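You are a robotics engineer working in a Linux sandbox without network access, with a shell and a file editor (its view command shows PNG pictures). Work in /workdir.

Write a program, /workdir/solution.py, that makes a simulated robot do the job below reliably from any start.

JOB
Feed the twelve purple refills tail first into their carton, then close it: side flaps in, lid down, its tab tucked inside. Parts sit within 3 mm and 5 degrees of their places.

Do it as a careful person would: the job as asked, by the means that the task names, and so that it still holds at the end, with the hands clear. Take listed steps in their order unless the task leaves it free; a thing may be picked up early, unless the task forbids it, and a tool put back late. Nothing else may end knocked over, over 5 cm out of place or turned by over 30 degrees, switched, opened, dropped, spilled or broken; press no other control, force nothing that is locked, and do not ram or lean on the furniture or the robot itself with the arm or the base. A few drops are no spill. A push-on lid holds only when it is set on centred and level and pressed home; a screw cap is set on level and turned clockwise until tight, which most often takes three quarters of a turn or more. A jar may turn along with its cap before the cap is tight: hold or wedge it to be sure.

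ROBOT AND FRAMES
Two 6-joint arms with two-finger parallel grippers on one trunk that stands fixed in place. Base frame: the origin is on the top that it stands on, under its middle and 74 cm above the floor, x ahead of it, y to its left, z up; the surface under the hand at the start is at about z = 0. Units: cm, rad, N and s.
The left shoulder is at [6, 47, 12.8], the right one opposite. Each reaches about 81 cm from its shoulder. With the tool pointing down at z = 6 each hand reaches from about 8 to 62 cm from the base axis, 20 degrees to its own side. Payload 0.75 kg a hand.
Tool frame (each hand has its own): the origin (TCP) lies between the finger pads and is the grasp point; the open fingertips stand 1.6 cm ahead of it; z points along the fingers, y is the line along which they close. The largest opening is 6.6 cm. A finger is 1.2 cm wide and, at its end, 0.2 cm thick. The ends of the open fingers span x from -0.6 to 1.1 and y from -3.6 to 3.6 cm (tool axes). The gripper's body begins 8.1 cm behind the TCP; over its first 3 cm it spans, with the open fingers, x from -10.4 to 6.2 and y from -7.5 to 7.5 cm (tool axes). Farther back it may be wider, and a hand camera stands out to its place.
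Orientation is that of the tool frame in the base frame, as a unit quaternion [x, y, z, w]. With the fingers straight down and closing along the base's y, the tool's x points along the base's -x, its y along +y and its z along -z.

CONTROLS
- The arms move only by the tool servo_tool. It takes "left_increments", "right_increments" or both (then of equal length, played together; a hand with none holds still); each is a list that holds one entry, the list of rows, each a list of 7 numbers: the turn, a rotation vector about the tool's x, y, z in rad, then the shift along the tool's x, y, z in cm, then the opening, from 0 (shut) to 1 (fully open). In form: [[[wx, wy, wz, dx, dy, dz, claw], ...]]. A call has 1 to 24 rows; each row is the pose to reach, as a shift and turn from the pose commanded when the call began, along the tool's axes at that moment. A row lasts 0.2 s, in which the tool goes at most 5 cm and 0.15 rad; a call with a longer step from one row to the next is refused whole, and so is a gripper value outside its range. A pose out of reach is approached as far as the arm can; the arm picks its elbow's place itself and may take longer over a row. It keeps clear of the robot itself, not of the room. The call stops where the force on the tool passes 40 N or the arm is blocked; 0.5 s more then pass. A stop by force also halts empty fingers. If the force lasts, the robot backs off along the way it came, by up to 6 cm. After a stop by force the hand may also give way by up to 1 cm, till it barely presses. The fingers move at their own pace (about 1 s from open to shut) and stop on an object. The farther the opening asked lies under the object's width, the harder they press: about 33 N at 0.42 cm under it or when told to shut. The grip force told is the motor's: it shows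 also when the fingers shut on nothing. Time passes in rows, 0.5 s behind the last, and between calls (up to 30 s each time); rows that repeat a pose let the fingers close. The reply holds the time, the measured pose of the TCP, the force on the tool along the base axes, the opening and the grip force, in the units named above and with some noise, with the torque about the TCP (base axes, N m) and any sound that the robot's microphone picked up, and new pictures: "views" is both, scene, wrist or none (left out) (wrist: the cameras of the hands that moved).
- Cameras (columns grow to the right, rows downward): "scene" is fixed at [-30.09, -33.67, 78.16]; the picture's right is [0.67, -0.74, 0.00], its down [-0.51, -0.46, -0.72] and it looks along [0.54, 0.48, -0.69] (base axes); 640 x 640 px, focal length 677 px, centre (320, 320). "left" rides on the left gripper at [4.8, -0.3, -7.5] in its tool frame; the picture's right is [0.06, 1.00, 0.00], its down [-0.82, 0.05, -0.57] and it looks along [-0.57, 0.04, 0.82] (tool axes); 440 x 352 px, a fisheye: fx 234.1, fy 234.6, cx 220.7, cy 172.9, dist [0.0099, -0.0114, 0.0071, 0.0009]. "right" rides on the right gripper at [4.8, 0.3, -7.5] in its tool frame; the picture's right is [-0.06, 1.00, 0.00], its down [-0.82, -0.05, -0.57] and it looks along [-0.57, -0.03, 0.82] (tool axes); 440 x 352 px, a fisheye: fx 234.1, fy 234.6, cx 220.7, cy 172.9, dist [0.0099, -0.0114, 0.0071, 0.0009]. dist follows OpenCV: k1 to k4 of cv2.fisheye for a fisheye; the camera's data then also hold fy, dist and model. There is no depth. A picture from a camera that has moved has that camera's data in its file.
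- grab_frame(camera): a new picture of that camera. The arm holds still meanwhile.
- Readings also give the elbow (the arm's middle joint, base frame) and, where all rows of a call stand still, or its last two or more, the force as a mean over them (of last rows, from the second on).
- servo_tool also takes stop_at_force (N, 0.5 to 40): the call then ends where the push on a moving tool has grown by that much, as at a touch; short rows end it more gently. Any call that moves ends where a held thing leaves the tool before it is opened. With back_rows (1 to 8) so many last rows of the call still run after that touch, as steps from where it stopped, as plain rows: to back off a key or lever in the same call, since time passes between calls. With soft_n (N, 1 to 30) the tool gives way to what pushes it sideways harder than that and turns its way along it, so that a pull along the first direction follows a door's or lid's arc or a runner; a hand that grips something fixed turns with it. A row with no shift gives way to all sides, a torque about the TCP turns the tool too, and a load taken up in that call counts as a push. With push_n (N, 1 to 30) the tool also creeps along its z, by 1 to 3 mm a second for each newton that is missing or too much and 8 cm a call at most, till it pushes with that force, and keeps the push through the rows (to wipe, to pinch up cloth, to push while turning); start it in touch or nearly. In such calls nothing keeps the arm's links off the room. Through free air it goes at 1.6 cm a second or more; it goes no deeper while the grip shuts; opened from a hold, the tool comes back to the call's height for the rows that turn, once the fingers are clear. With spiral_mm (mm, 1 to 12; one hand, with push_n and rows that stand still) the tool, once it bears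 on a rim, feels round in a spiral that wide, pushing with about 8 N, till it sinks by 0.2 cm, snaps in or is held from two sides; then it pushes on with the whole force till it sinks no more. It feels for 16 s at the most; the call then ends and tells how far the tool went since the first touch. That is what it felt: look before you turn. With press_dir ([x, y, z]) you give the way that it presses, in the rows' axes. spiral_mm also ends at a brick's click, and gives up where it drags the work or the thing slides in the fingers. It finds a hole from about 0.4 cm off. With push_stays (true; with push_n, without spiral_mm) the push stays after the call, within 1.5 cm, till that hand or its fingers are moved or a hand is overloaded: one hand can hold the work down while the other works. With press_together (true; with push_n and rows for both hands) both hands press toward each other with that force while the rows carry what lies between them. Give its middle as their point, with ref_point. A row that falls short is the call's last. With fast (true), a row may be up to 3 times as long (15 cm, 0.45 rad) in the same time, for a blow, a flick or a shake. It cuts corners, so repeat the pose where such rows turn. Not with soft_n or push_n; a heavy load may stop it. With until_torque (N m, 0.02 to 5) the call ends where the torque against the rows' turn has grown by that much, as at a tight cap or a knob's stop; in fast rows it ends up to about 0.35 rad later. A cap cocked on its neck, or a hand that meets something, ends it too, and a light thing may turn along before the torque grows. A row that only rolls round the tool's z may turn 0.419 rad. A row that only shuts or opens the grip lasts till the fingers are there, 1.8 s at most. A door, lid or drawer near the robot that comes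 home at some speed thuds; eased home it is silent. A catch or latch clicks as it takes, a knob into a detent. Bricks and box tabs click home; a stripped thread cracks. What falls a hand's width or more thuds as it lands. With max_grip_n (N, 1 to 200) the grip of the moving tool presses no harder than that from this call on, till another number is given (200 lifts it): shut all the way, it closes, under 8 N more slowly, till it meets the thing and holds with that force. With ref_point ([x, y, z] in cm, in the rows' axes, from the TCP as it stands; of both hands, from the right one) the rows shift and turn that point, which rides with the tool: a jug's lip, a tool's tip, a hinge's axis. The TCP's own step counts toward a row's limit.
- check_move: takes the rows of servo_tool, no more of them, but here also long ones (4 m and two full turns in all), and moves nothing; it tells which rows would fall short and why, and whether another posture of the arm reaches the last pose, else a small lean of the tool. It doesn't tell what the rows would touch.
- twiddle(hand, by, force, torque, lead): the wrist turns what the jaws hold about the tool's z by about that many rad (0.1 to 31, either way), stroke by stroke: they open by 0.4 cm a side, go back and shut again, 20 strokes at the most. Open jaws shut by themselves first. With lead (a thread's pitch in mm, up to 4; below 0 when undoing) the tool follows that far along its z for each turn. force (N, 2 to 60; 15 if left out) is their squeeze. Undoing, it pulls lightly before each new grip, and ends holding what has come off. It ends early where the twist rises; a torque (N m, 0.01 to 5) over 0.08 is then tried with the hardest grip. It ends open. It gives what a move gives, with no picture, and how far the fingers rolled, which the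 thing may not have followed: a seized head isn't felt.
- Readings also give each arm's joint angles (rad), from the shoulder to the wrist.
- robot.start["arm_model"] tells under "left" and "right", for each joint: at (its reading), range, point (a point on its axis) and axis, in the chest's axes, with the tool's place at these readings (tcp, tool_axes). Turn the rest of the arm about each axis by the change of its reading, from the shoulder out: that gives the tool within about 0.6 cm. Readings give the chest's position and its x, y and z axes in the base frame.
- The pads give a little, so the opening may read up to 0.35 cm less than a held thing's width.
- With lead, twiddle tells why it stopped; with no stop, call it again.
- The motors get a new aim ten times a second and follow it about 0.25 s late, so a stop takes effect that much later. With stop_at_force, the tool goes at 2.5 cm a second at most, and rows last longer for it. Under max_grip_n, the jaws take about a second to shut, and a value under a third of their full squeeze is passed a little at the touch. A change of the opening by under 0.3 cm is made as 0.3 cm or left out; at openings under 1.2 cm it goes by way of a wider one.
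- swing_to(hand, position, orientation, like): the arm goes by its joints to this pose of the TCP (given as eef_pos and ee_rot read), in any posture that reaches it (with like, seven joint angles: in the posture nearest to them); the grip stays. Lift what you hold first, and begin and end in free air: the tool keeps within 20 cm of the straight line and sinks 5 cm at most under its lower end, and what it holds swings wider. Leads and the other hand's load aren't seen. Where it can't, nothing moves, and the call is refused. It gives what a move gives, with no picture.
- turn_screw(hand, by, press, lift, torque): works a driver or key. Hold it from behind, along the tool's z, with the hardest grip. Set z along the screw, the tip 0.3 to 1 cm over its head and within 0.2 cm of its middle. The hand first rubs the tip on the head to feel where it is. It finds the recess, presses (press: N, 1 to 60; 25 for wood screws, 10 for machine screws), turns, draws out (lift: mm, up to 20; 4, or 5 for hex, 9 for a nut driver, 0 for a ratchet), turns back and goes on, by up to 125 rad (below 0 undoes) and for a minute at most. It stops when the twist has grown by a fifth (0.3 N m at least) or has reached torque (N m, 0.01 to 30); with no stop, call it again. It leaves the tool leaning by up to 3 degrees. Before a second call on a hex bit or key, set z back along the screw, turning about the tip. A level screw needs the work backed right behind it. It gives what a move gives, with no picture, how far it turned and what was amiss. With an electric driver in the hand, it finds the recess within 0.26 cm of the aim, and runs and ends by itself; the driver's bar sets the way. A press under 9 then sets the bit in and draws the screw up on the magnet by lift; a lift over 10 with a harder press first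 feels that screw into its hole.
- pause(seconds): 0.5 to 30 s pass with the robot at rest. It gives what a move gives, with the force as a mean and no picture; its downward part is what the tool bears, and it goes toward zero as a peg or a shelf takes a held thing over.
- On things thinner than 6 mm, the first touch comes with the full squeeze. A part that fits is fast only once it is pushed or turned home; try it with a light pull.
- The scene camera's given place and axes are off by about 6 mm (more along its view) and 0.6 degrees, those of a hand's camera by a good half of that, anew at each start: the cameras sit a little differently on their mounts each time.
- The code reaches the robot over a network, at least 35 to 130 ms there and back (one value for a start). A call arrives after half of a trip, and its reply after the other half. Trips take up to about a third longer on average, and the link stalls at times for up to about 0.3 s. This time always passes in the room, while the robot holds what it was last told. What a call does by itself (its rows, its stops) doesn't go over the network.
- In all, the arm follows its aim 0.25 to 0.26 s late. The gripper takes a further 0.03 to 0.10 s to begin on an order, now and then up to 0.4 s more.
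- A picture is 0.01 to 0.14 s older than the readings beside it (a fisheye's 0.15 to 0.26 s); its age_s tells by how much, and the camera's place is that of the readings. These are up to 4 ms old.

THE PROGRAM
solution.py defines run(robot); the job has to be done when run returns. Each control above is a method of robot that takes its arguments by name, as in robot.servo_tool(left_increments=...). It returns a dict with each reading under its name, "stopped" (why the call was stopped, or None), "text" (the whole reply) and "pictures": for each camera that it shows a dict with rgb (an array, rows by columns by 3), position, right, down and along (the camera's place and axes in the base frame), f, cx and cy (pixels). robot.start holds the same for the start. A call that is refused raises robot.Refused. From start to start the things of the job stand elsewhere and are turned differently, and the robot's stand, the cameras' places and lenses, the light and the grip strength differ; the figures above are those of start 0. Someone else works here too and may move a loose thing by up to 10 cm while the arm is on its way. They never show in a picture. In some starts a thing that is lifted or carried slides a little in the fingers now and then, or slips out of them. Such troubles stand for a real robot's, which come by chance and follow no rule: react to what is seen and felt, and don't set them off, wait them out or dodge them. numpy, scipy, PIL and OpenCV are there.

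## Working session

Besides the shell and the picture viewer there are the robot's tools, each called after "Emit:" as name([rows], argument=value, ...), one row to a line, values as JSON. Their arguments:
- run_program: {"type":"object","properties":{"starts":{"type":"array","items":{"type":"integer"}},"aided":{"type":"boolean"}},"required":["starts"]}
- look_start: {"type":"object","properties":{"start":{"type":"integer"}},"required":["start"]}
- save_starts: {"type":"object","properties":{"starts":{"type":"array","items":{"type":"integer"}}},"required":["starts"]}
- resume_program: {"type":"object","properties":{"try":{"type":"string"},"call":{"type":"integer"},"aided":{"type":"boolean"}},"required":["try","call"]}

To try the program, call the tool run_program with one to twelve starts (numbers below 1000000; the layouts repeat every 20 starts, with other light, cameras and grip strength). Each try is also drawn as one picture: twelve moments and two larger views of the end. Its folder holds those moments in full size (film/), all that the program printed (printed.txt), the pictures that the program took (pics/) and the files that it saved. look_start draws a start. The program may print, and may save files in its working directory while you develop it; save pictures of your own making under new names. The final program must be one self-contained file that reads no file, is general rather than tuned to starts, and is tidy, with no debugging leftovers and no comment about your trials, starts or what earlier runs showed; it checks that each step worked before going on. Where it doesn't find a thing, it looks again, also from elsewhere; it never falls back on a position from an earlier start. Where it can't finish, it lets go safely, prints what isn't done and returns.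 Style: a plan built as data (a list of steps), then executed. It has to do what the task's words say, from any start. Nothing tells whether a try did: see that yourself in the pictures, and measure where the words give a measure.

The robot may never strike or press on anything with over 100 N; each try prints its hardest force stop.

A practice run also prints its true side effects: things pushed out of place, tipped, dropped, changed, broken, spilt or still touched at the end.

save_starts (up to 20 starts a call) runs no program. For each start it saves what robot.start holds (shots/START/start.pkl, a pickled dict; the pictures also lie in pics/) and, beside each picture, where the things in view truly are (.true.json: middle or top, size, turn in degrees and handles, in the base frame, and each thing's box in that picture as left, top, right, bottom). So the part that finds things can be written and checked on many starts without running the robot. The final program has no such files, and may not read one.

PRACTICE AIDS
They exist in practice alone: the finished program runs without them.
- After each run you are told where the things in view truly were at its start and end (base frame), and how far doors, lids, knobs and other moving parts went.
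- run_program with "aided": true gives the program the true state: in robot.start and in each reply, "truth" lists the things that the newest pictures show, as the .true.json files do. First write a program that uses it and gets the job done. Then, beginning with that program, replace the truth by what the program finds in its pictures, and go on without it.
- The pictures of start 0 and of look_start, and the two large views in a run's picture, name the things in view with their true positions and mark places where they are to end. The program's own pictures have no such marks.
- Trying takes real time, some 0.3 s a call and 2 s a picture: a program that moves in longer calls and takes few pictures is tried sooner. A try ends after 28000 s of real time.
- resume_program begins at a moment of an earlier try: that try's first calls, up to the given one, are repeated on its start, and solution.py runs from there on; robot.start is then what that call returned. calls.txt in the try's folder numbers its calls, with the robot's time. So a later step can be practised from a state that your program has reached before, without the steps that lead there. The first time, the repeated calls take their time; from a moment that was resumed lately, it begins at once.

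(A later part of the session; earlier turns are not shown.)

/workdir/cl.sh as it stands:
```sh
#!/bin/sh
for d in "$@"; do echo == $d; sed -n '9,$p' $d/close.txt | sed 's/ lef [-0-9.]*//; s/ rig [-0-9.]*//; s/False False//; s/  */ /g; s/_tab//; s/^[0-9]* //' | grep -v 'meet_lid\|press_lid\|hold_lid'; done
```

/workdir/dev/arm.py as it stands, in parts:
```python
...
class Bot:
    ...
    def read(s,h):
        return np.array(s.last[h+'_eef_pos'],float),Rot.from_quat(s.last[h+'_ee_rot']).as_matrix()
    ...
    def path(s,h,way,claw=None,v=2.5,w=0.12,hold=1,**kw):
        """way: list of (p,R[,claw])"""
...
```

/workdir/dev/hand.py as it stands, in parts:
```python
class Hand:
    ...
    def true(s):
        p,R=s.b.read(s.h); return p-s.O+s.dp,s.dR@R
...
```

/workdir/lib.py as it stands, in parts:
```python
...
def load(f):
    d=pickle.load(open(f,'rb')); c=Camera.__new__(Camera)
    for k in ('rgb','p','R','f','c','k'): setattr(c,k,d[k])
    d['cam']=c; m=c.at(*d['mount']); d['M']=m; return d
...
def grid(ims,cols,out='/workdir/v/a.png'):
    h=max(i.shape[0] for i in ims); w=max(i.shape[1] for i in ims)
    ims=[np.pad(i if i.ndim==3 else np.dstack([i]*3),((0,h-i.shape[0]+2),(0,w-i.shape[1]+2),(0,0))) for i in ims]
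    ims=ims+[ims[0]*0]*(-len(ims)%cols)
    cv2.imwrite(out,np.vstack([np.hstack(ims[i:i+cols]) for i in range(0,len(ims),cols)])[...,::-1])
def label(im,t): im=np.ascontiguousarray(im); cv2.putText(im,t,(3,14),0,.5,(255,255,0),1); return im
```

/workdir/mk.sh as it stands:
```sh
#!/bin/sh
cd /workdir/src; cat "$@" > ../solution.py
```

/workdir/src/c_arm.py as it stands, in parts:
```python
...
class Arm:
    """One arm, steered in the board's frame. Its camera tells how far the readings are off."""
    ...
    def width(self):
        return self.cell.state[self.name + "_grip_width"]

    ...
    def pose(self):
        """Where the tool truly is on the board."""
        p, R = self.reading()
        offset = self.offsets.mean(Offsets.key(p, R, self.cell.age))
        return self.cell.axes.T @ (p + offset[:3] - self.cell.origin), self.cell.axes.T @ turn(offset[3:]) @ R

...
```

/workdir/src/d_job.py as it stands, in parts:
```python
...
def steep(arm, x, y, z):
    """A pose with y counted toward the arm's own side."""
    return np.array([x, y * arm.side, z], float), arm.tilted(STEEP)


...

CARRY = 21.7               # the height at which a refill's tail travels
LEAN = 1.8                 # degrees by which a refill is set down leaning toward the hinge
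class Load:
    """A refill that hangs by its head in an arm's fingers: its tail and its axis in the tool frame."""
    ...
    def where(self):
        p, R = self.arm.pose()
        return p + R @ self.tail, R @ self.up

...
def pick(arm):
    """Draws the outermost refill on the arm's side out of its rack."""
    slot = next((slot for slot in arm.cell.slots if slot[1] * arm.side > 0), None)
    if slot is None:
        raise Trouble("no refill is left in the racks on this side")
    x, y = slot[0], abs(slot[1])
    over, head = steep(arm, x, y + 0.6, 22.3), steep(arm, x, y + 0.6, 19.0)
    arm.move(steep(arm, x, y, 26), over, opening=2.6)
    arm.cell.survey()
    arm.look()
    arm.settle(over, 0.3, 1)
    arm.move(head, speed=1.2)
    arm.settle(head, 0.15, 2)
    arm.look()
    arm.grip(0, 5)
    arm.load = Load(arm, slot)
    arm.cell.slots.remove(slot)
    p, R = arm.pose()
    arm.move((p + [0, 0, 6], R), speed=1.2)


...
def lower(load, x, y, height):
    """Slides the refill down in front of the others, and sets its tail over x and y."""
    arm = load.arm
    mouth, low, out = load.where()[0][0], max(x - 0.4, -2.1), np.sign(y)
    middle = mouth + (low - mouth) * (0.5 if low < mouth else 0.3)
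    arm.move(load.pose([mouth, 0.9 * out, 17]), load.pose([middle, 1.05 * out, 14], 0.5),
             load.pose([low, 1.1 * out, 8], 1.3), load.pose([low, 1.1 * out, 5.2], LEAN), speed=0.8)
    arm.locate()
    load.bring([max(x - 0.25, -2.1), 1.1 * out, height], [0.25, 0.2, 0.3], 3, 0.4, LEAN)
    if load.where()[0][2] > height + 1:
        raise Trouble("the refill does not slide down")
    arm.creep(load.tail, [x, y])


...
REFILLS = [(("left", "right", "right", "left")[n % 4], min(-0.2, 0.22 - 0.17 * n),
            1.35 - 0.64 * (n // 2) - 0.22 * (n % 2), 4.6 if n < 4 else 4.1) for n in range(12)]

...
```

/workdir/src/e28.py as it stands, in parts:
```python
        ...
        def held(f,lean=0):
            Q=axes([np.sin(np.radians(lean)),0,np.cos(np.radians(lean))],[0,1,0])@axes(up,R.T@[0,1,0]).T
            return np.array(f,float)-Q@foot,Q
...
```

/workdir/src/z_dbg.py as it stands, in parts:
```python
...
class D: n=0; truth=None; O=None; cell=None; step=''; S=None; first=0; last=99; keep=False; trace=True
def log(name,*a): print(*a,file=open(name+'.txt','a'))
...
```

```bash
cd /workdir; cat src/z_dbg.py; cat src/s_state.py | cut -c1-300; ls runs/043_start633; ./cl.sh runs/043_start367 runs/043_start896 runs/043_start510 | cut -c1-170
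```

```text
# ---- development hooks
import pickle,sys,zlib,base64
np.set_printoptions(precision=2,suppress=True,linewidth=170)
class D: n=0; truth=None; O=None; cell=None; step=''; S=None; first=0; last=99; keep=False; trace=True
def log(name,*a): print(*a,file=open(name+'.txt','a'))
_call=Cell.call
def call(self,control,**a):
    r=_call(self,control,**a); D.n+=1; D.cell=self
    if D.O is None and self.robot.start.get('truth'):
        for t in self.robot.start['truth']:
            if t['name'].endswith('lid'): D.O=np.array([18.8,t['pivot'][1],0])
    if r.get('truth') and control=='grab_frame': D.truth=r['truth']
    if r.get('stopped') and not ('tuck' in D.step and 'held thing' in r['stopped']): print(f'[{D.n}] STOP',D.step,r['stopped'][:70])
    extra=[l for l in r.get('text','').split('\n') if not l.startswith(('clock','left_','right_','chest','left joints','right joints'))]
    if extra and control!='grab_frame': log('extra',D.n,D.step,extra)
    return r
Cell.call=call
def keep(arm,cam,tag):
    pickle.dump(dict(rgb=cam.rgb,p=cam.p,R=cam.R,f=cam.f,c=cam.c,k=cam.k,arm=arm.name,pose=arm.pose(),mount=(arm.mount.p,arm.mount.R),truth=D.truth,O=D.O,slots=list(arm.cell.slots)),open(f'{D.n:04d}_{arm.name[0]}_{tag}.pkl','wb'))
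_locate=Arm.locate
def locate(self):
    p0,R0=self.pose(); cam=_locate(self); p,R=self.pose()
    log('locate',f'[{D.n}] {self.name[0]} {D.step}','LOST' if cam is None else '',p,'jump',p-p0,np.degrees(turn_of(R@R0.T)).round(1))
    return cam
Arm.locate=locate
_above=view_from_above
def view_from_above(arm):
    cam=_above(arm); keep(arm,cam,'top'); log('close',D.n,'TOP %.1f'%lid_angle(cam),flap_shows(cam,1),flap_shows(cam,-1),parts()); return cam
def tips(a):
    p,R=a.pose(); c=R[:,1]*np.sign(R[0,1]); w=a.width()
    return 'F%s B%s w%.2f %.0fN'%((p+R@TIP-c*w/2)[[0,2]]-[0,RIM],(p+R@TIP+c*w/2)[[0,2]]-[0,RIM],w,a.cell.state[a.name+'_gripper_force']) if w>.3 else 'T%s'%((p+R@TIP)-[0,0,RIM])
def parts():
    if not D.truth: return ''
    d={t['name'][18:]:t for t in D.truth if 'now' in t}
    return ' '.join('%s %g'%(k[:3],v['now']) for k,v in sorted(d.items()))+(' %s'%(np.array(d['lid']['pivot'])-D.O).round(1)[:2] if 'lid' in d else '')
def inside():
    if not D.truth: return ''
    T=[(*(t['centre']-D.O),t['tilt']) for t in D.truth if 'refill' in t['name'] and 'carton' not in t['name'] and abs(t['centre'][1]-D.O[1])<4 and 'board' not in t['name']]
    return ' '.join('(%.1f %.1f|%g)'%(t[0],t[1],t[3]) for t in sorted(T,key=lambda t:(t[1]>0,-t[0])))
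_glide=Arm.glide
def glide(self,*a,**k):
    ok=_glide(self,*a,**k)
    if D.trace and D.O is not None: self.cell.picture('scene')
    log('close',D.n,self.name[0],sys._getframe(1).f_code.co_name,tips(self),parts(),'' if ok else 'STOP'); return ok
Arm.glide=glide
_settle=Arm.settle
def settle(self,*a,**k):
    _settle(self,*a,**k)
    if 'tuck' in D.step and sys._getframe(1).f_code.co_name in('hold_lid','pinch_tab') and self.pose()[0][2]<23.5:
        if D.trace and D.O is not None: self.cell.picture('scene')
        log('close',D.n,self.name[0],'settled',tips(self),parts(),'est %.1f'%np.degrees(lid_under(self.cell.arms['right'])))
Arm.settle=settle
_swing_of=swing_of
def swing_of(*a):
    r=_swing_of(*a); log('log',D.n,'swing',r if r is None else round(np.degrees(r),1)); return r
def state_of(cell,number):
    cam=lambda c:{k:v for k,v in c.__dict__.items() if k!='rgb'}
    d=dict(cell=dict({k:v for k,v in cell.__dict__.items() if k not in('robot','state','arms')},view=cam(cell.view)),O=D.O,n=D.n,number=number,arms={h:dict({k:v for k,v in a.__dict__.items() if k not in('cell','mount','offsets')},
        mount=cam(a.mount),offsets=(a.offsets.seen,a.offsets.firmness,a.offsets.pull)) for h,a in cell.arms.items()})
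    print('STATE',D.n,repr(base64.b85encode(zlib.compress(pickle.dumps(d)))),file=open(f'state_{number}_{D.n}.txt','w'))
def restore(robot,S):
    S=pickle.loads(zlib.decompress(base64.b85decode(S)))
    def cam(d): m=Camera.__new__(Camera); m.__dict__.update(d); m.rgb=np.zeros((352,440,3),np.uint8); return m
    cell=Cell.__new__(Cell); cell.robot=robot; cell.state=dict(robot.start); cell.__dict__.update(S['cell']); cell.view=cam(cell.view); cell.arms={}
    if 'left_eef_pos' not in robot.start: cell.state.update(robot.pause(seconds=.5))
    D.n=S['n']; D.O=S['O']; D.first=S['number']
    for h,s in S['arms'].items():
        a=Arm.__new__(Arm); a.cell=cell; s=dict(s); a.mount=cam(s.pop('mount')); a.offsets=o=Offsets(); o.seen,o.firmness,o.pull=s.pop('offsets'); a.__dict__.update(s); cell.arms[h]=a
        firm=block_diag(*o.firmness); inv=np.linalg.inv(np.eye(len(firm))+firm@o.kernel(o.seen,o.seen)); o.weights,o.gain=inv@np.concatenate(o.pull),inv@firm
    return cell
_carry=carry_out
def carry_out(cell,step):
    number=PLAN.index(step)+D.first; D.step=step.words
    if number in (4,16,19): state_of(cell,number)
    ok=_carry(cell,step)
    if 4<=number: log('log',D.n,step.words,inside())
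    return ok
_run=run
def run(robot):
    global Cell
    if D.S:
        cell=restore(robot,D.S); Cell=lambda robot:cell; del PLAN[:D.first]
    _run(robot); print(parts())
D.S=b'c%0Q(c|28H-#1ffQc08M0fh{y#9D_8b)*tcC7BP0%wy)Eh@27~O>`47RaEy<%55)YN<`@%H%DdYP^pmAMd~@u*-OvuYIxqy`^Wq4KkT#j{;u!$_xtU&etUg|izIR83Gj{(<}!we9nHmsIs8k^-OI_*$&Ja7cJp=h2vD@LbN8Yty862KIN5l4*#s~dl2%?cJ9js4A1_}!ALdaeLzIVPGQ{2N`H-Vbsz4M|SJ0MufN8>9MirzAM=|N*3{iWZ01w*m5Fv-v%-9(IQ(=bSI;OF)@y5^GgZGCj;KQ_y)s?B
calls.txt
extra.txt
film
film.png
locate.txt
log.txt
pics
printed.txt
solution.py
state_4_26.txt
== runs/043_start367
r settled T[-0.67 -1.24 1.4 ] lid 18.2 tuc 12 [ 2.1 -0.1] est 17.8
l settled F[-3.63 1.23] B[ 2.75 -0.48] w6.60 0N lid 21.8 tuc 12 [ 2.1 -0.1] est 22.3
l pinch F[-2.77 0.87] B[ 2.42 -0.54] w5.37 2N lid 32.7 tuc 55.9 [2.1 0. ] 
l pinch F[-2.51 0.76] B[ 2.28 -0.5 ] w4.96 0N lid 34.1 tuc 80.8 [1.9 0. ] STOP
r settled T[-0.78 -1.2 1.7 ] lid 21.6 tuc 44.4 [2.1 0. ] est 21.7
l settled F[-3.4 0.96] B[ 2.94 -0.72] w6.56 0N lid 24.9 tuc 43.9 [2.1 0. ] est 25.3
l pinch F[-2.78 0.73] B[ 2.35 -0.62] w5.30 0N lid 27 tuc 65 [2. 0.] 
l pinch F[-1.89 0.21] B[ 2.4 -0.75] w4.39 28N lid 25.1 tuc 100.1 [2.1 0.1] 
l pinch F[-1.58 0.14] B[ 2.66 -0.7 ] w4.32 28N lid 22.7 tuc 100.1 [2.4 0.1] 
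r tuck T[-0.73 -1.03 1.88] lid 21.6 tuc 100.1 [2.5 0.2] 
r settled T[-0.79 -1.21 1.51] lid 19.2 tuc 59.2 [2. 0.] est 19.0
l settled F[-3.56 0.49] B[ 2.82 -1.2 ] w6.60 0N lid 15.5 tuc 58.6 [2. 0.] est 15.1
l pinch F[-2.76 0.48] B[ 2.37 -0.86] w5.30 0N lid 15.2 tuc 62.2 [1.9 0.1] 
l pinch F[-2.23 0.28] B[ 2.18 -0.7 ] w4.52 5N lid 14 tuc 98.3 [1.8 0. ] 
l pinch F[-2.27 0.25] B[ 2.17 -0.62] w4.52 4N lid 12.4 tuc 98 [1.8 0.1] 
r tuck T[-0.79 -1.14 0.75] lid 8.1 tuc 88.3 [1.8 0.1] 
l tuck F[-2.64 1.47] B[2.45 0.38] w5.20 1N lid -0 tuc 83 [2. 0.] 
TOP 0.0 lid 0 tuc 83 [2.1 0.1]
== runs/043_start896
r settled T[-0.63 -1.17 1.53] lid 19 tuc 12.4 [2. 0.] est 20.0
l settled F[-3.59 0.9 ] B[ 2.77 -0.8 ] w6.59 0N lid 15.3 tuc 0 [2. 0.] est 15.6
l pinch F[-3.38 0.65] B[ 2.42 -0.91] w6.01 7N lid 13.8 tuc 0 [2.2 0. ] 
l pinch F[-3.2 0.54] B[ 2.59 -0.79] w5.94 6N lid 11.2 tuc -0 [2.4 0. ] 
l pinch F[-2.23 0.48] B[ 2.06 -0.44] w4.39 26N lid 29.1 tuc 100.1 [1.8 0. ] STOP
r tuck T[-0.41 -1.05 2. ] lid 28 tuc 100.1 [1.9 0.1] 
r settled T[-0.77 -1.15 1.87] lid 23.6 tuc 58.8 [2. 0.1] est 24.3
l settled F[-3.4 0.99] B[ 2.97 -0.67] w6.59 0N lid 22.7 tuc 58.2 [2. 0.1] est 23.1
l pinch F[-2.72 0.75] B[ 2.48 -0.58] w5.36 0N lid 22.6 tuc 73.4 [2. 0.] 
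l pinch F[-2.07 0.47] B[ 2.26 -0.46] w4.43 6N lid 20.7 tuc 100 [2. 0.] 
l pinch F[-1.94 0.44] B[ 2.41 -0.37] w4.43 6N lid 18.4 tuc 100 [ 2.2 -0.1] 
r tuck T[-0.96 -1.05 1.51] lid 16.1 tuc 100 [2.2 0. ] 
r settled T[-0.76 -1.3 1.58] lid 19.9 tuc 59.7 [2. 0.] est 20.1
l settled F[-3.57 0.4 ] B[ 2.8 -1.3] w6.59 0N lid 16.3 tuc 59.1 [2. 0.] est 16.3
l pinch F[-2.87 0.29] B[ 2.28 -1.08] w5.33 0N lid 15.7 tuc 67.5 [2. 0.1] 
l pinch F[-2.36 0.26] B[ 2.13 -0.78] w4.61 7N lid 14.6 tuc 95.8 [1.9 0.1] 
l pinch F[-2.27 0.34] B[ 2.19 -0.49] w4.54 2N lid 15.7 tuc 95.7 [1.9 0. ] 
r tuck T[-0.92 -1.28 1.4 ] lid 17.3 tuc 100 [1.8 0.1] STOP
r settled T[-0.66 -1.28 1.36] lid 16.3 tuc 59.3 [2. 0.1] est 17.2
l settled F[-3.55 0.8 ] B[ 2.78 -0.89] w6.55 0N lid 17.9 tuc 58.8 [2. 0.1] est 18.6
l pinch F[-2.99 0.63] B[ 2.36 -0.81] w5.54 0N lid 18.1 tuc 58.7 [2. 0.1] 
l pinch F[-2.36 0.41] B[ 2.09 -0.6 ] w4.57 3N lid 17.5 tuc 97 [1.8 0.1] 
l pinch F[-2.09 0.23] B[ 2.37 -0.64] w4.54 3N lid 14.4 tuc 95.9 [2.1 0.1] 
r tuck T[-0.74 -1.1 0.94] lid 8.8 tuc 88.8 [2.1 0.1] 
l tuck F[-2.6 1.17] B[2.68 0.02] w5.40 0N lid 5 tuc 86.6 [2. 0.1] 
TOP 0.9 lid 0 tuc 83 [2. 0.1]
== runs/043_start510
r settled T[-0.83 -1.2 1.35] lid 16.1 tuc 12.4 [2. 0.] est 16.4
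l settled F[-3.42 0.83] B[ 2.95 -0.86] w6.59 0N lid 18.2 tuc 12.4 [2. 0.] est 18.8
l pinch F[-3.19 0.68] B[ 2.5 -0.84] w5.89 5N lid 18.3 tuc 13.1 [2.1 0. ] 
l pinch F[-2.98 0.45] B[ 2.64 -0.77] w5.75 5N lid 18.7 tuc 29 [ 2.3 -0.1] 
l pinch F[-1.94 0.13] B[ 2.35 -0.68] w4.37 20N lid 25.7 tuc 100.1 [2. 0.1] STOP
r tuck T[-0.44 -1.13 1.93] lid 25.3 tuc 100.1 [2. 0.1] 
r settled T[-0.66 -1.22 1.44] lid 19.3 tuc 59 [2. 0.1] est 18.6
l settled F[-3.58 0.79] B[ 2.77 -0.91] w6.57 0N lid 23.4 tuc 58.6 [2. 0.1] est 23.2
l pinch F[-3.01 0.4 ] B[ 2.18 -1.02] w5.38 0N lid 25.1 tuc 68.8 [1.8 0.1] 
l pinch F[-2.25 0.2 ] B[ 2.17 -0.83] w4.54 4N lid 24.4 tuc 100 [1.8 0.1] 
l pinch F[-2. 0.11] B[ 2.32 -0.76] w4.41 21N lid 21.5 tuc 100.1 [2. 0.1] STOP
r tuck T[-0.61 -1.06 1.73] lid 20.9 tuc 100.1 [2.1 0.1] 
r settled T[-0.76 -1.13 1.86] lid 22.8 tuc 59.4 [2.1 0. ] est 24.2
l settled F[-3.49 1.04] B[ 2.89 -0.63] w6.59 0N lid 23.1 tuc 59.1 [2.1 0. ] est 24.6
l pinch F[-2.97 0.84] B[ 2.26 -0.54] w5.40 0N lid 24.3 tuc 60.7 [1.9 0. ] 
l pinch F[-2.26 0.42] B[ 2.11 -0.58] w4.49 2N lid 24.2 tuc 100 [1.8 0. ] 
l pinch F[-2.02 0.23] B[ 2.37 -0.62] w4.47 1N lid 21.2 tuc 100 [2. 0.1] 
r tuck T[-1. -1.03 1.04] lid 9.4 tuc 89 [2. 0.1] 
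l tuck F[-2.65 1.18] B[2.47 0.08] w5.24 0N lid 5.2 tuc 86.7 [2. 0.1] 
TOP 1.0 lid 0 tuc 83 [2. 0.1]
```

```bash
cd /workdir; for r in 041 042 043; do echo == $r; cat runs/${r}_start633/printed.txt | cut -c1-200; done; cat runs/043_start633/extra.txt | cut -c1-330 | head -40; grep -l "held thing" runs/*/printed.txt runs/*/extra.txt
```

```text
== 041
feed refill 4: the fingers hold no refill
feed refill 4: the fingers hold no refill
feed refill 4: the fingers hold no refill
feed refill 4: the fingers hold no refill
feed refill 4: the fingers hold no refill
Not done: feed refill 4; feed refill 5; feed refill 6; feed refill 7; feed refill 8; feed refill 9; feed refill 10; feed refill 11; feed refill 12; fold in the right flap; fold in the left flap; bring
lef 112 lid 121.2 rig 118 tuc 12 [2.1 0.1]
== 042
[0.04, 0.04, 0.04, 0.0] [0.0, 0.0, 0.0, 0.0] [0.0] [0.0] [0.04, 0.04, 0.04, 0.04] [0.04, 0.04, 0.04, 0.04] [0.04] [0.04] [0.07, 0.07, 0.07, 0.07] [0.07, 0.07, 0.07, 0.07] [0.07] [0.07] [0.0, 0.0, 0.0,
lef 112 lid 121.2 rig 118 tuc 12 [2.1 0. ]
empty 200 0.0 25.4; empty 12 0.0 24.8; empty 5 0.0 25.5; empty 5 0.0 25.2; empty 200 0.0 24.9; 
== 043
feed refill 5: the fingers hold no refill
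[280] STOP feed refill 8 stopped in row 3 (left hand): the held thing left the tool; the comman
feed refill 8: the fingers hold no refill
feed refill 8: the fingers hold no refill
feed refill 8: the fingers hold no refill
feed refill 8: the fingers hold no refill
feed refill 8: the fingers hold no refill
Not done: feed refill 8; feed refill 9; feed refill 10; feed refill 11; feed refill 12; fold in the right flap; fold in the left flap; bring the lid down; tuck in the tab; clear the hands
lef 112 lid 120.8 rig 118 tuc 12 [2.1 0. ]
132 feed refill 4 ["left hand out of reach, approached as far as the arm can: row 11 (row 11: the arm would meet the robot's body; short by 2.2 cm and 0.0 rad)"]
280 feed refill 8 ['heard: thud', 'stopped in row 3 (left hand): the held thing left the tool; the commanded pose is now the measured one']
329 feed refill 8 ["left hand out of reach, approached as far as the arm can: row 9 (row 9: the arm would meet the robot's body; short by 0.6 cm and 0.0 rad)"]
runs/027_start0/printed.txt
runs/028_start0/printed.txt
runs/032_start1/printed.txt
runs/032_start7/printed.txt
runs/036_start1/printed.txt
runs/037_start1/printed.txt
runs/038_start1/printed.txt
runs/043_start633/printed.txt
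runs/039_start2/extra.txt
runs/039_start4/extra.txt
runs/040_start12/extra.txt
runs/041_start100/extra.txt
runs/041_start123/extra.txt
runs/041_start245/extra.txt
runs/041_start367/extra.txt
runs/041_start510/extra.txt
runs/041_start757/extra.txt
runs/041_start896/extra.txt
runs/043_start100/extra.txt
runs/043_start123/extra.txt
runs/043_start367/extra.txt
runs/043_start510/extra.txt
runs/043_start633/extra.txt
runs/043_start896/extra.txt
```

View /workdir/runs/043_start633/film.png

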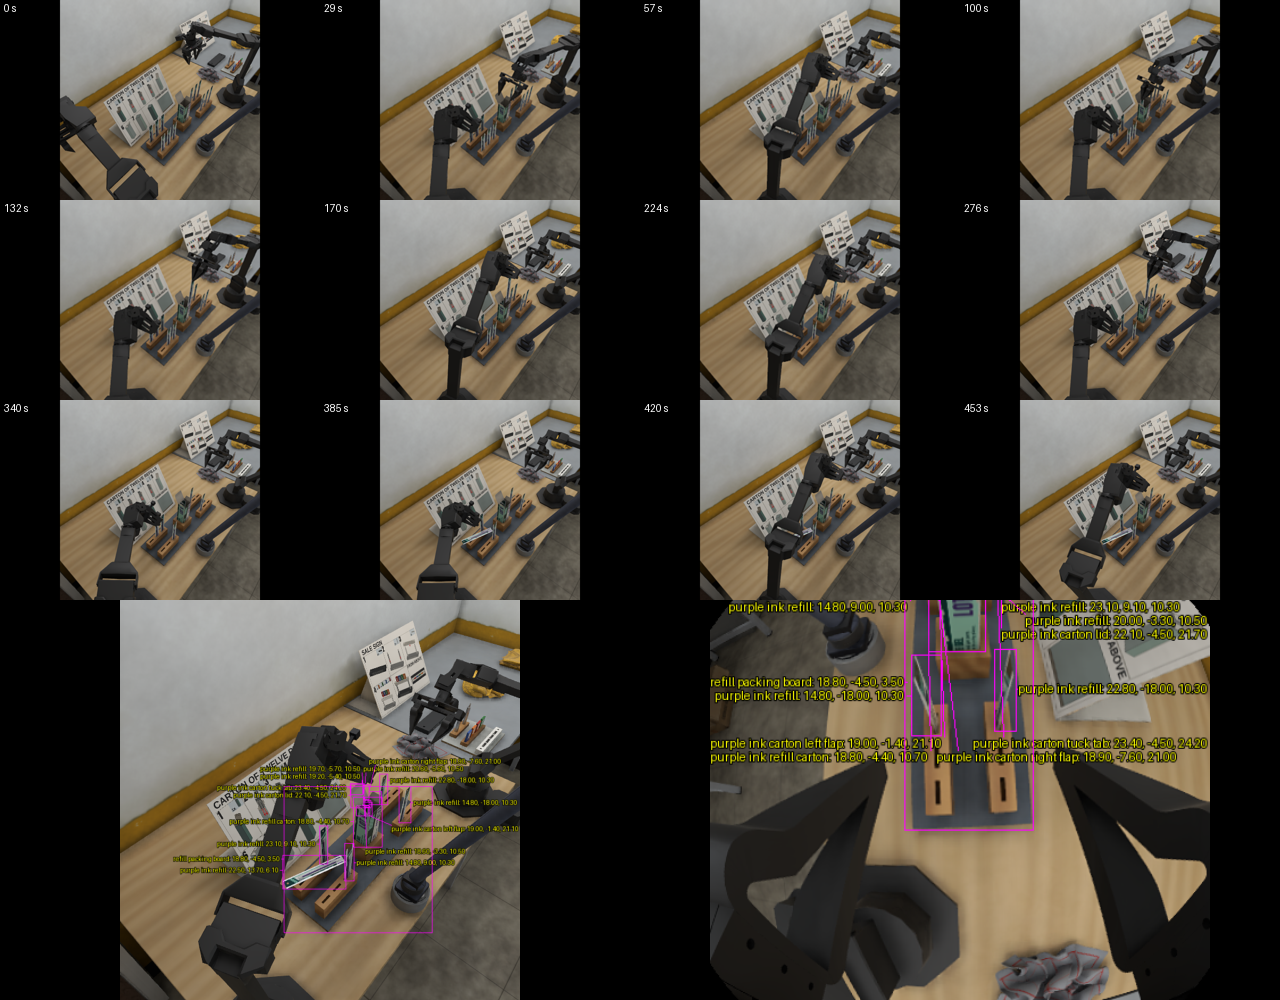

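```bash
cd /workdir; sed -n '268,284p' runs/043_start633/calls.txt | cut -c1-220; cat runs/043_start633/log.txt | cut -c1-200; ls runs/043_start633/film runs/043_start633/pics | head -30; grep -h "held thing" runs/02[78]*/printed.txt runs/03*/printed.txt | cut -c1-150
```

```text
268 338.3 s servo_tool
269 340.2 s servo_tool
270 340.3 s grab_frame
271 340.9 s grab_frame
272 341.9 s servo_tool
273 343.3 s servo_tool
274 344.2 s servo_tool
275 345.2 s servo_tool
276 345.2 s grab_frame
277 347.2 s servo_tool
278 349.2 s servo_tool
279 351.2 s servo_tool
280 352.7 s servo_tool
281 356.3 s servo_tool
282 356.4 s grab_frame
283 357.0 s grab_frame
284 358.8 s servo_tool
41 swing -2.0
58 feed refill 1 (1.6 -1.1|86)
74 swing -1.0
92 feed refill 2 (1.7 -1.1|88) (1.6 1.3|87)
107 swing -0.5
121 feed refill 3 (1.7 -1.1|88) (1.6 1.3|87) (1.1 1.3|87)
135 swing -1.5
146 feed refill 4 (1.8 -1.2|88) (0.8 -1.3|86) (1.6 1.2|87) (1.1 1.1|87)
161 swing None
178 swing -1.8
204 feed refill 5 (1.8 -1.2|88) (0.8 -1.3|86) (0.3 -1.0|85) (1.6 1.1|87) (1.2 1.1|87)
220 swing 0.0
239 feed refill 6 (1.8 -1.1|88) (0.9 -1.2|87) (0.4 -0.9|87) (1.7 1.3|87) (1.2 1.2|87) (0.2 1.3|87)
253 swing -0.5
267 feed refill 7 (1.8 -1.1|88) (0.9 -1.2|87) (0.4 -0.9|87) (1.7 1.3|87) (1.2 1.2|87) (0.2 1.3|87) (-0.2 1.2|86)
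283 swing None
299 swing None
316 swing None
332 swing None
349 swing None
351 feed refill 8 (1.8 -1.1|88) (0.9 -1.2|87) (0.4 -0.9|87) (1.7 1.3|87) (1.2 1.2|87) (0.2 1.3|86) (-0.2 1.2|86)
runs/043_start633/film:
00_0s.png
01_29s.png
02_57s.png
03_100s.png
04_132s.png
05_170s.png
06_224s.png
07_276s.png
08_340s.png
09_385s.png
10_420s.png
11_453s.png

runs/043_start633/pics:
000_left.json
000_left.png
000_right.json
000_right.png
000_scene.json
000_scene.png
001_scene.json
001_scene.png
007_left.json
007_left.png
010_left.json
010_left.png
014_right.json
014_right.png
016_right.json
[547] STOP stopped in row 5 (left hand): the held thing left the tool; the comman
[541] STOP stopped in row 4 (left hand): the held thing left the tool; the comman
[523] STOP stopped in row 5 (left hand): the held thing left the tool; the comman
[504] STOP stopped in row 6 (left hand): the held thing left the tool; the comman
[521] STOP stopped in row 5 (left hand): the held thing left the tool; the comman
[529] STOP stopped in row 7 (left hand): the held thing left the tool; the comman
[525] STOP stopped in row 7 (left hand): the held thing left the tool; the comman
```

```bash
cd /workdir; cat lib.py; python3 - <<'E'
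import json
d=json.load(open('/workdir/shots/0/pics/000_scene.true.json')) if __import__('os').path.exists('/workdir/shots/0/pics/000_scene.true.json') else None
import glob
f=glob.glob('/workdir/shots/0/**/*scene*.true.json',recursive=True); print(f)
d=json.load(open(f[0]))
for t in (d if isinstance(d,list) else d.get('things',d))[:8]: print(t)
E
```

```text
import pickle,glob,json,time,sys
for f in ('a_geo','b_board','c_arm'): exec(open(f'/workdir/src/{f}.py').read())
np.set_printoptions(precision=2,suppress=True,linewidth=170)
def load(f):
    d=pickle.load(open(f,'rb')); c=Camera.__new__(Camera)
    for k in ('rgb','p','R','f','c','k'): setattr(c,k,d[k])
    d['cam']=c; m=c.at(*d['mount']); d['M']=m; return d
def pic(f):
    j=json.load(open(f[:-4]+'.json')); j['rgb']=cv2.imread(f)[...,::-1].copy(); return Camera(j)
def ortho(c,o,u,v,ur,vr,res=.01,gain=None):
    a=np.arange(*ur,res); b=np.arange(*vr,res); P=np.array(o,float)+a[None,:,None]*np.array(u,float)+b[:,None,None]*np.array(v,float)
    uv=c.project(P).astype(np.float32); im=cv2.remap(c.rgb,uv[...,0],uv[...,1],cv2.INTER_CUBIC)
    return im if gain is None else (255*(im/255)**gain).astype(np.uint8)
def grid(ims,cols,out='/workdir/v/a.png'):
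    h=max(i.shape[0] for i in ims); w=max(i.shape[1] for i in ims)
    ims=[np.pad(i if i.ndim==3 else np.dstack([i]*3),((0,h-i.shape[0]+2),(0,w-i.shape[1]+2),(0,0))) for i in ims]
    ims=ims+[ims[0]*0]*(-len(ims)%cols)
    cv2.imwrite(out,np.vstack([np.hstack(ims[i:i+cols]) for i in range(0,len(ims),cols)])[...,::-1])
def label(im,t): im=np.ascontiguousarray(im); cv2.putText(im,t,(3,14),0,.5,(255,255,0),1); return im
['/workdir/shots/0/pics/000_scene.true.json']
{'name': 'purple ink refill', 'centre': [14.8, 14.0, 10.3], 'size': [18.0, 2.7, 0.4], 'yaw': 180.0, 'tilt': 90, 'foot_top_z': [1.3, 19.3], 'box': [277, 294, 295, 374]}
{'name': 'purple ink refill', 'centre': [22.8, 14.0, 10.3], 'size': [18.0, 2.7, 0.4], 'yaw': 180.0, 'tilt': 90, 'foot_top_z': [1.3, 19.3], 'box': [318, 265, 333, 344]}
{'name': 'purple ink refill', 'centre': [14.8, 18.5, 10.3], 'size': [18.0, 2.7, 0.4], 'yaw': 180.0, 'tilt': 90, 'foot_top_z': [1.3, 19.3], 'box': [253, 279, 273, 359]}
{'name': 'purple ink refill', 'centre': [22.8, 18.5, 10.3], 'size': [18.0, 2.7, 0.4], 'yaw': 180.0, 'tilt': 90, 'foot_top_z': [1.3, 19.3], 'box': [294, 251, 310, 330]}
{'name': 'purple ink refill', 'centre': [14.8, 23.0, 10.3], 'size': [18.0, 2.7, 0.4], 'yaw': 180.0, 'tilt': 90, 'foot_top_z': [1.3, 19.3], 'box': [230, 265, 251, 343]}
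{'name': 'purple ink refill', 'centre': [22.8, 23.0, 10.3], 'size': [18.0, 2.7, 0.4], 'yaw': 180.0, 'tilt': 90, 'foot_top_z': [1.3, 19.3], 'box': [272, 238, 288, 310]}
{'name': 'purple ink refill', 'centre': [14.8, -13.0, 10.3], 'size': [18.0, 2.7, 0.4], 'yaw': 180.0, 'tilt': 90, 'foot_top_z': [1.3, 19.3], 'box': [435, 402, 470, 485]}
{'name': 'purple ink refill', 'centre': [22.8, -13.0, 10.3], 'size': [18.0, 2.7, 0.4], 'yaw': 180.0, 'tilt': 90, 'foot_top_z': [1.3, 19.3], 'box': [470, 363, 508, 440]}
```

```bash
cd /workdir; sed -n '146,165p' runs/043_start633/calls.txt | tr '\n' ';'; ls runs/043_start633/pics | grep png | tr '\n' ' ' | cut -c1-1500; grep -n "refill 5" runs/043_start633/locate.txt | cut -c1-150
```

```text
146 186.8 s servo_tool;147 188.8 s servo_tool;148 188.8 s grab_frame;149 189.5 s grab_frame;150 190.5 s servo_tool;151 191.8 s servo_tool;152 192.8 s servo_tool;153 193.9 s servo_tool;154 193.9 s grab_frame;155 195.7 s servo_tool;156 197.5 s servo_tool;157 199.4 s servo_tool;158 201.8 s servo_tool;159 203.4 s servo_tool;160 203.4 s grab_frame;161 204.0 s grab_frame;162 205.8 s servo_tool;163 207.8 s servo_tool;164 210.6 s servo_tool;165 210.6 s grab_frame;000_left.png 000_right.png 000_scene.png 001_scene.png 007_left.png 010_left.png 014_right.png 016_right.png 021_left.png 024_left.png 028_right.png 030_right.png 034_scene.png 035_left.png 040_left.png 048_scene.png 049_left.png 060_left.png 068_left.png 073_scene.png 074_right.png 079_right.png 087_scene.png 088_right.png 092_right.png 108_right.png 112_scene.png 113_right.png 118_right.png 126_scene.png 127_right.png 134_right.png 141_right.png 146_scene.png 147_left.png 150_left.png 157_scene.png 158_left.png 161_left.png 169_left.png 172_scene.png 173_left.png 178_left.png 185_scene.png 186_left.png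 190_scene.png 191_left.png 196_left.png 203_scene.png 204_left.png 207_left.png 231_left.png 235_scene.png 236_right.png 241_right.png 248_scene.png 249_right.png 258_right.png 268_right.png 271_scene.png 272_right.png 276_right.png 282_scene.png 283_right.png 287_right.png 297_right.png 301_scene.png 302_left.png 307_left.png 313_scene.png 314_left.png 318_scene.png 319_left.png 323_left.png 329_scene.png 330_left.png 334_scene.png 335_left.png 340_left.png 346_scene.png 347_left.png 351_scene.png 352_left.png 356_left.png 362_scene.png 363_left.png 367_scene.png 368_left.png 373_left.png 379_scene.png 380_left.png 
29:[149] l feed refill 5  [-4.07 18.73 22.69] jump [-0.04 -0.02  0.02] [-0.1 -0.   0. ]
30:[154] l feed refill 5  [-3.89 18.6  19.33] jump [0.01 0.02 0.  ] [ 0.  -0.1 -0. ]
31:[161] l feed refill 5  [-0.57 -0.25 39.38] jump [0.01 0.   0.  ] [-0.1 -0.   0. ]
32:[166] l feed refill 5  [-4.38 19.42 22.99] jump [-0.    0.02  0.  ] [0. 0. 0.]
33:[171] l feed refill 5  [-3.99 18.56 18.89] jump [-0.04 -0.   -0.  ] [ 0.   0.1 -0. ]
34:[178] l feed refill 5  [-0.68 -0.2  38.88] jump [ 0. -0. -0.] [ 0. -0. -0.]
35:[181] l feed refill 5  [-0.07 -0.16 22.82] jump [ 0.02 -0.01 -0.01] [ 0. -0.  0.]
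36:[203] l feed refill 5  [ 0.09  0.04 26.09] jump [-0.    0.01 -0.  ] [ 0. -0.  0.]
```

```bash
cd /workdir; cat > t35.py <<'E'
from lib import *
r='runs/043_start633/pics/'
ims=[]
for n in ['178_left','186_left','191_left','196_left','204_left','307_left','314_left','319_left','323_left']:
    ims.append(label(cv2.imread(r+n+'.png')[...,::-1],n))
grid(ims,3)
ims=[]
for n in ['185_scene','190_scene','203_scene','313_scene']:
    ims.append(label(cv2.imread(r+n+'.png')[60:560,100:600,::-1],n))
grid(ims,2,'/workdir/v/b.png')
E
python3 t35.py
```

```text
(no output)
```

View /workdir/v/a.png

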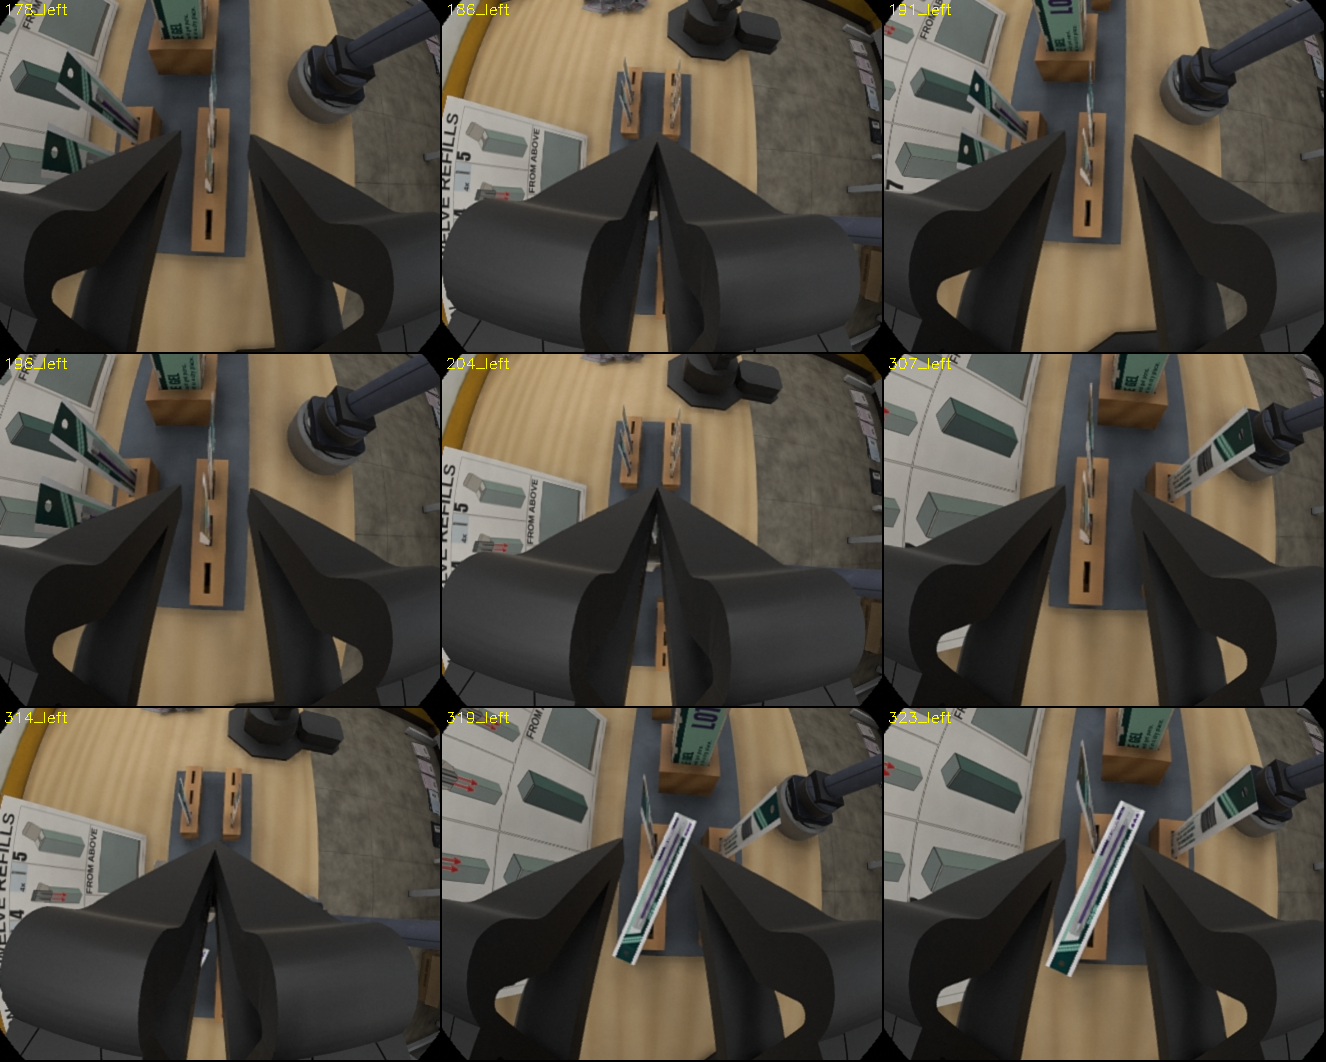

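View /workdir/v/b.png

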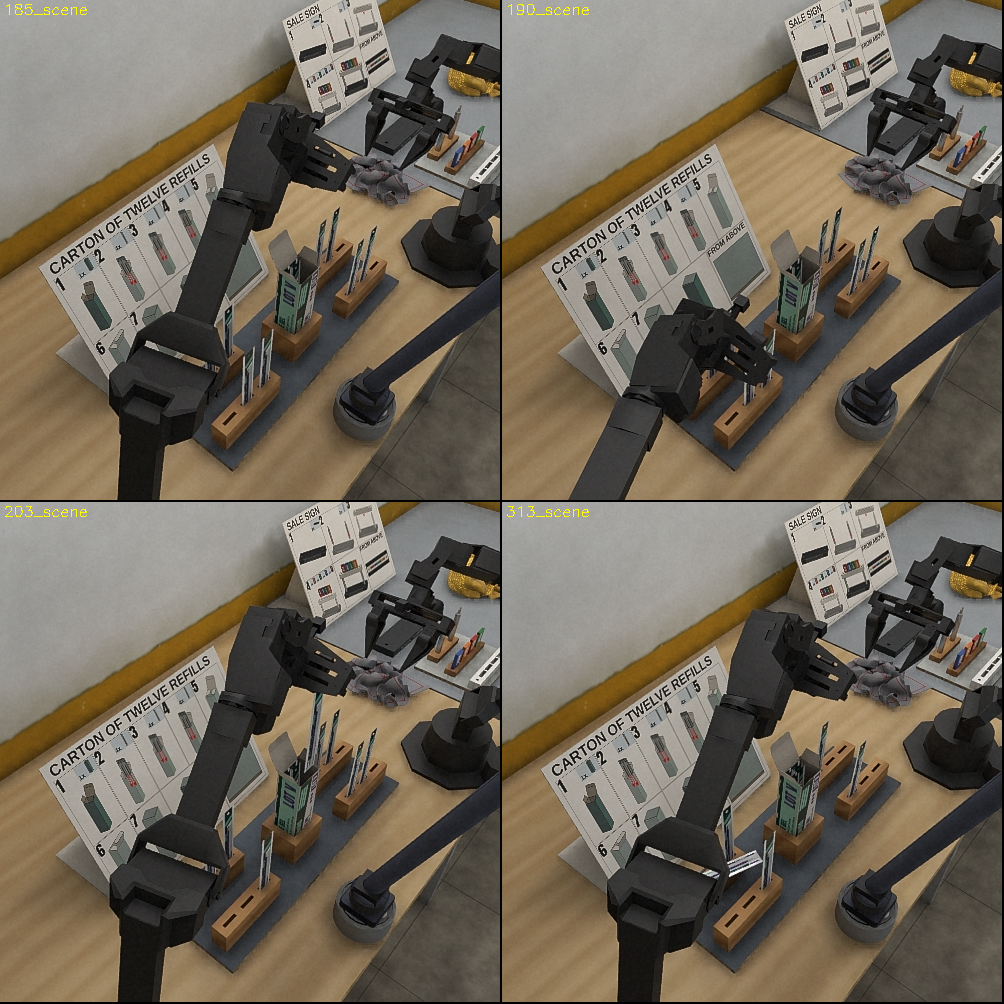

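```bash
cd /workdir; python3 - <<'E'
s=open('src/d_job.py').read()
s=s.replace('''CARRY = 21.7 ''','''GRASP = 18.0               # the height at which a refill is taken from its rack
CARRY = 21.7 ''')
s=s.replace("steep(arm, x, y + 0.6, 19.0)","steep(arm, x, y + 0.6, GRASP)")
s=s.replace("4.6 if n < 4 else 4.1)","(4.6 if n < 4 else 4.1) + 19 - GRASP)")
s=s.replace("load.pose([low, 1.1 * out, 5.2], LEAN)","load.pose([low, 1.1 * out, height + 0.9], LEAN)")
open('src/d_job.py','w').write(s)
s=open('src/z_dbg.py').read()
s=s.replace("def state_of(",'''def held(load,tag):
    if not D.truth: return
    tail,up=load.where(); mid=tail+9*up
    T=[(np.array(t['centre'])-D.O,t['tilt']) for t in D.truth if t['name']=='purple ink refill']
    c,tilt=min(T,key=lambda t:np.linalg.norm(t[0]-mid))
    log('held',D.n,D.step,load.arm.name[0],tag,c-mid,tilt,'w %.2f %.0fN'%(load.arm.width(),load.arm.cell.state[load.arm.name+'_gripper_force']))
_inspect=Load.inspect
def inspect(self,view):
    held(self,'mouth'); return _inspect(self,view)
Load.inspect=inspect
_creep=Arm.creep
def creep(self,*a):
    if self.load: held(self.load,'low')
    return _creep(self,*a)
Arm.creep=creep
def state_of(''')
open('src/z_dbg.py','w').write(s)
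E
echo "del PLAN[16:]" > src/e30.py
./mk.sh a_geo.py b_board.py c_arm.py d_job.py z_dbg.py e30.py
```

```text
(no output)
```

Emit:
run_program(starts=[633], aided=true)

```text
start 633: the program ran to its end; ended at 488 s after 389 calls; force stops 0; side effects: none; picture: runs/044_start633/film.png
truly, at the start (base frame, cm): purple ink refill middle [14.8, 9.0, 10.3], turned -180.0 degrees; purple ink refill middle [22.8, 9.0, 10.3], turned -180.0 degrees; purple ink refill middle [14.8, 13.5, 10.3], turned -180.0 degrees; purple ink refill middle [22.8, 13.5, 10.3], turned -180.0 degrees; purple ink refill middle [14.8, 18.0, 10.3], turned -180.0 degrees; purple ink refill middle [22.8, 18.0, 10.3], turned -180.0 degrees; purple ink refill middle [14.8, -18.0, 10.3], turned -180.0 degrees; purple ink refill middle [22.8, -18.0, 10.3], turned -180.0 degrees; purple ink refill middle [14.8, -22.5, 10.3], turned -180.0 degrees; purple ink refill middle [22.8, -22.5, 10.3], turned -180.0 degrees; purple ink refill middle [14.8, -27.0, 10.3], turned -180.0 degrees; purple ink refill middle [22.8, -27.0, 10.3], turned -180.0 degrees; purple ink carton right flap middle [19.0, -7.7, 21.0], turned to 118.0 degrees (shut 0.0, open 140.0); purple ink carton tuck tab middle [23.4, -4.5, 24.1], turned to 12.0 degrees (shut 100.0, open 0.0); purple ink carton lid middle [22.1, -4.5, 21.7], turned to 122.0 degrees (shut 0.0, open 150.0); purple ink carton left flap middle [19.0, -1.4, 21.1], turned to 112.0 degrees (shut 0.0, open 140.0)
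truly, at the end (base frame, cm): purple ink refill middle [17.8, -5.8, 10.5], turned 175.0 degrees; purple ink refill middle [17.2, -5.7, 12.6], turned 163.0 degrees; purple ink refill middle [19.1, -5.8, 10.5], turned 175.0 degrees; purple ink refill middle [18.4, -5.8, 10.5], turned -180.0 degrees; purple ink refill middle [20.5, -5.8, 10.5], turned 175.0 degrees; purple ink refill middle [19.7, -5.8, 10.5], turned -178.0 degrees; purple ink refill middle [17.9, -3.3, 10.5], turned 178.0 degrees; purple ink refill middle [17.4, -3.5, 10.5], turned -176.0 degrees; purple ink refill middle [19.1, -3.3, 10.5], turned -180.0 degrees; purple ink refill middle [18.6, -3.5, 10.5], turned -172.0 degrees; purple ink refill middle [20.4, -3.4, 10.5], turned 177.0 degrees; purple ink refill middle [19.9, -3.4, 10.5], turned -175.0 degrees; purple ink carton left flap middle [18.9, -1.5, 21.1], turned to 112.1 degrees (shut 0.0, open 140.0); purple ink carton tuck tab middle [23.2, -4.6, 24.3], turned to 12.0 degrees (shut 100.0, open 0.0); purple ink carton lid middle [21.9, -4.6, 21.7], turned to 119.5 degrees (shut 0.0, open 150.0); purple ink carton right flap middle [18.9, -7.7, 21.0], turned to 118.1 degrees (shut 0.0, open 140.0)
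truly, parts that move: purple ink carton right flap turns from 0 (shut) to 140 (open) degrees: 118 at the start, 118 to 118.1 on the way, 118.1 at the end; purple ink carton tuck tab turns from 100 (shut) to 0 (open) degrees: 12 at the start, 12 to 12 on the way, 12 at the end; purple ink carton lid turns from 0 (shut) to 150 (open) degrees: 122 at the start, 119.5 to 122 on the way, 119.5 at the end; purple ink carton left flap turns from 0 (shut) to 140 (open) degrees: 112 at the start, 112 to 112.1 on the way, 112.1 at the end
Done: twelve refills are in the carton, and it is closed.
lef 112.1 lid 119.5 rig 118.1 tuc 12 [ 2.  -0.1]
```

```bash
cd /workdir; cat runs/044_start633/held.txt | sed 's/feed refill//'; cat runs/044_start633/extra.txt | cut -c1-200; tail -4 runs/044_start633/log.txt
```

```text
41  1 l mouth [-0.5  -0.16 -0.14] 90 w 0.07 33N
48  1 l low [-0.61  0.24  0.98] 89 w 0.07 33N
77  2 r mouth [-0.15  0.11 -0.04] 90 w 0.15 33N
82  2 r low [-0.39  0.04  1.01] 88 w 0.15 33N
108  3 r mouth [-0.11  0.06 -0.08] 90 w 0.15 33N
113  3 r low [-0.29 -0.42  1.23] 88 w 0.15 33N
137  4 l mouth [-0.55 -0.18 -0.17] 90 w 0.04 33N
143  4 l low [-0.61  0.23  1.34] 88 w 0.04 33N
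163  5 l mouth [-0.52 -0.11 -0.16] 90 w 0.07 33N
170  5 l low [-0.8   0.19  0.74] 88 w 0.04 32N
193  6 r mouth [-0.16  0.07 -0.07] 89 w 0.15 33N
199  6 r low [-0.38 -0.24  1.18] 88 w 0.15 33N
220  7 r mouth [-0.08  0.09 -0.03] 89 w 0.18 33N
225  7 r low [-0.39 -0.19  1.06] 88 w 0.18 33N
244  8 l mouth [-0.53 -0.13 -0.16] 90 w 0.07 33N
251  8 l low [-0.74  0.06  1.01] 88 w 0.04 33N
273  9 l mouth [-0.56 -0.17 -0.11] 90 w 0.04 33N
280  9 l low [-0.65  0.25  1.52] 88 w 0.04 32N
302  10 r mouth [-0.15  0.09 -0.  ] 89 w 0.15 34N
312  10 r low [-0.25 -0.27  1.11] 88 w 0.15 33N
334  11 r mouth [-0.11  0.07  0.  ] 89 w 0.18 33N
340  11 r low [-0.14  0.02  1.01] 88 w 0.18 33N
364  12 l mouth [-0.49 -0.04 -0.17] 90 w 0.07 33N
368  12 l low [-0.27  0.26  1.08] 90 w 0.07 33N
134 feed refill 4 ["left hand out of reach, approached as far as the arm can: row 11 (row 11: the arm would meet the robot's body; short by 2.2 cm and 0.0 rad)"]
166 feed refill 5 ['heard: thud']
241 feed refill 8 ["left hand out of reach, approached as far as the arm can: row 9 (row 9: the arm would meet the robot's body; short by 1.0 cm and 0.0 rad)"]
270 feed refill 9 ["left hand out of reach, approached as far as the arm can: row 6 (row 6: the arm would meet the robot's body; short by 0.7 cm and 0.0 rad)"]
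361 feed refill 12 ["left hand out of reach, approached as far as the arm can: row 8 (row 8: the arm would meet the robot's body; short by 0.3 cm and 0.0 rad)"]
334 swing -0.2
348 feed refill 11 (1.7 -1.1|88) (0.8 -1.1|87) (0.2 -1.2|87) (-0.5 -1.2|86) (-1.2 -1.2|86) (1.6 1.2|87) (1.1 1.2|87) (0.2 1.3|86) (-0.4 1.1|86) (-1.0 1.3|86) (-1.6 1.1|86)
364 swing -0.2
389 feed refill 12 (1.7 -1.3|88) (0.9 -1.3|87) (0.3 -1.3|87) (-0.4 -1.3|86) (-1.0 -1.3|86) (-1.6 -1.2|86) (1.6 1.1|88) (1.1 1.1|88) (0.3 1.2|87) (-0.2 1.0|87) (-0.9 1.2|86) (-1.4 1.0|86)
```

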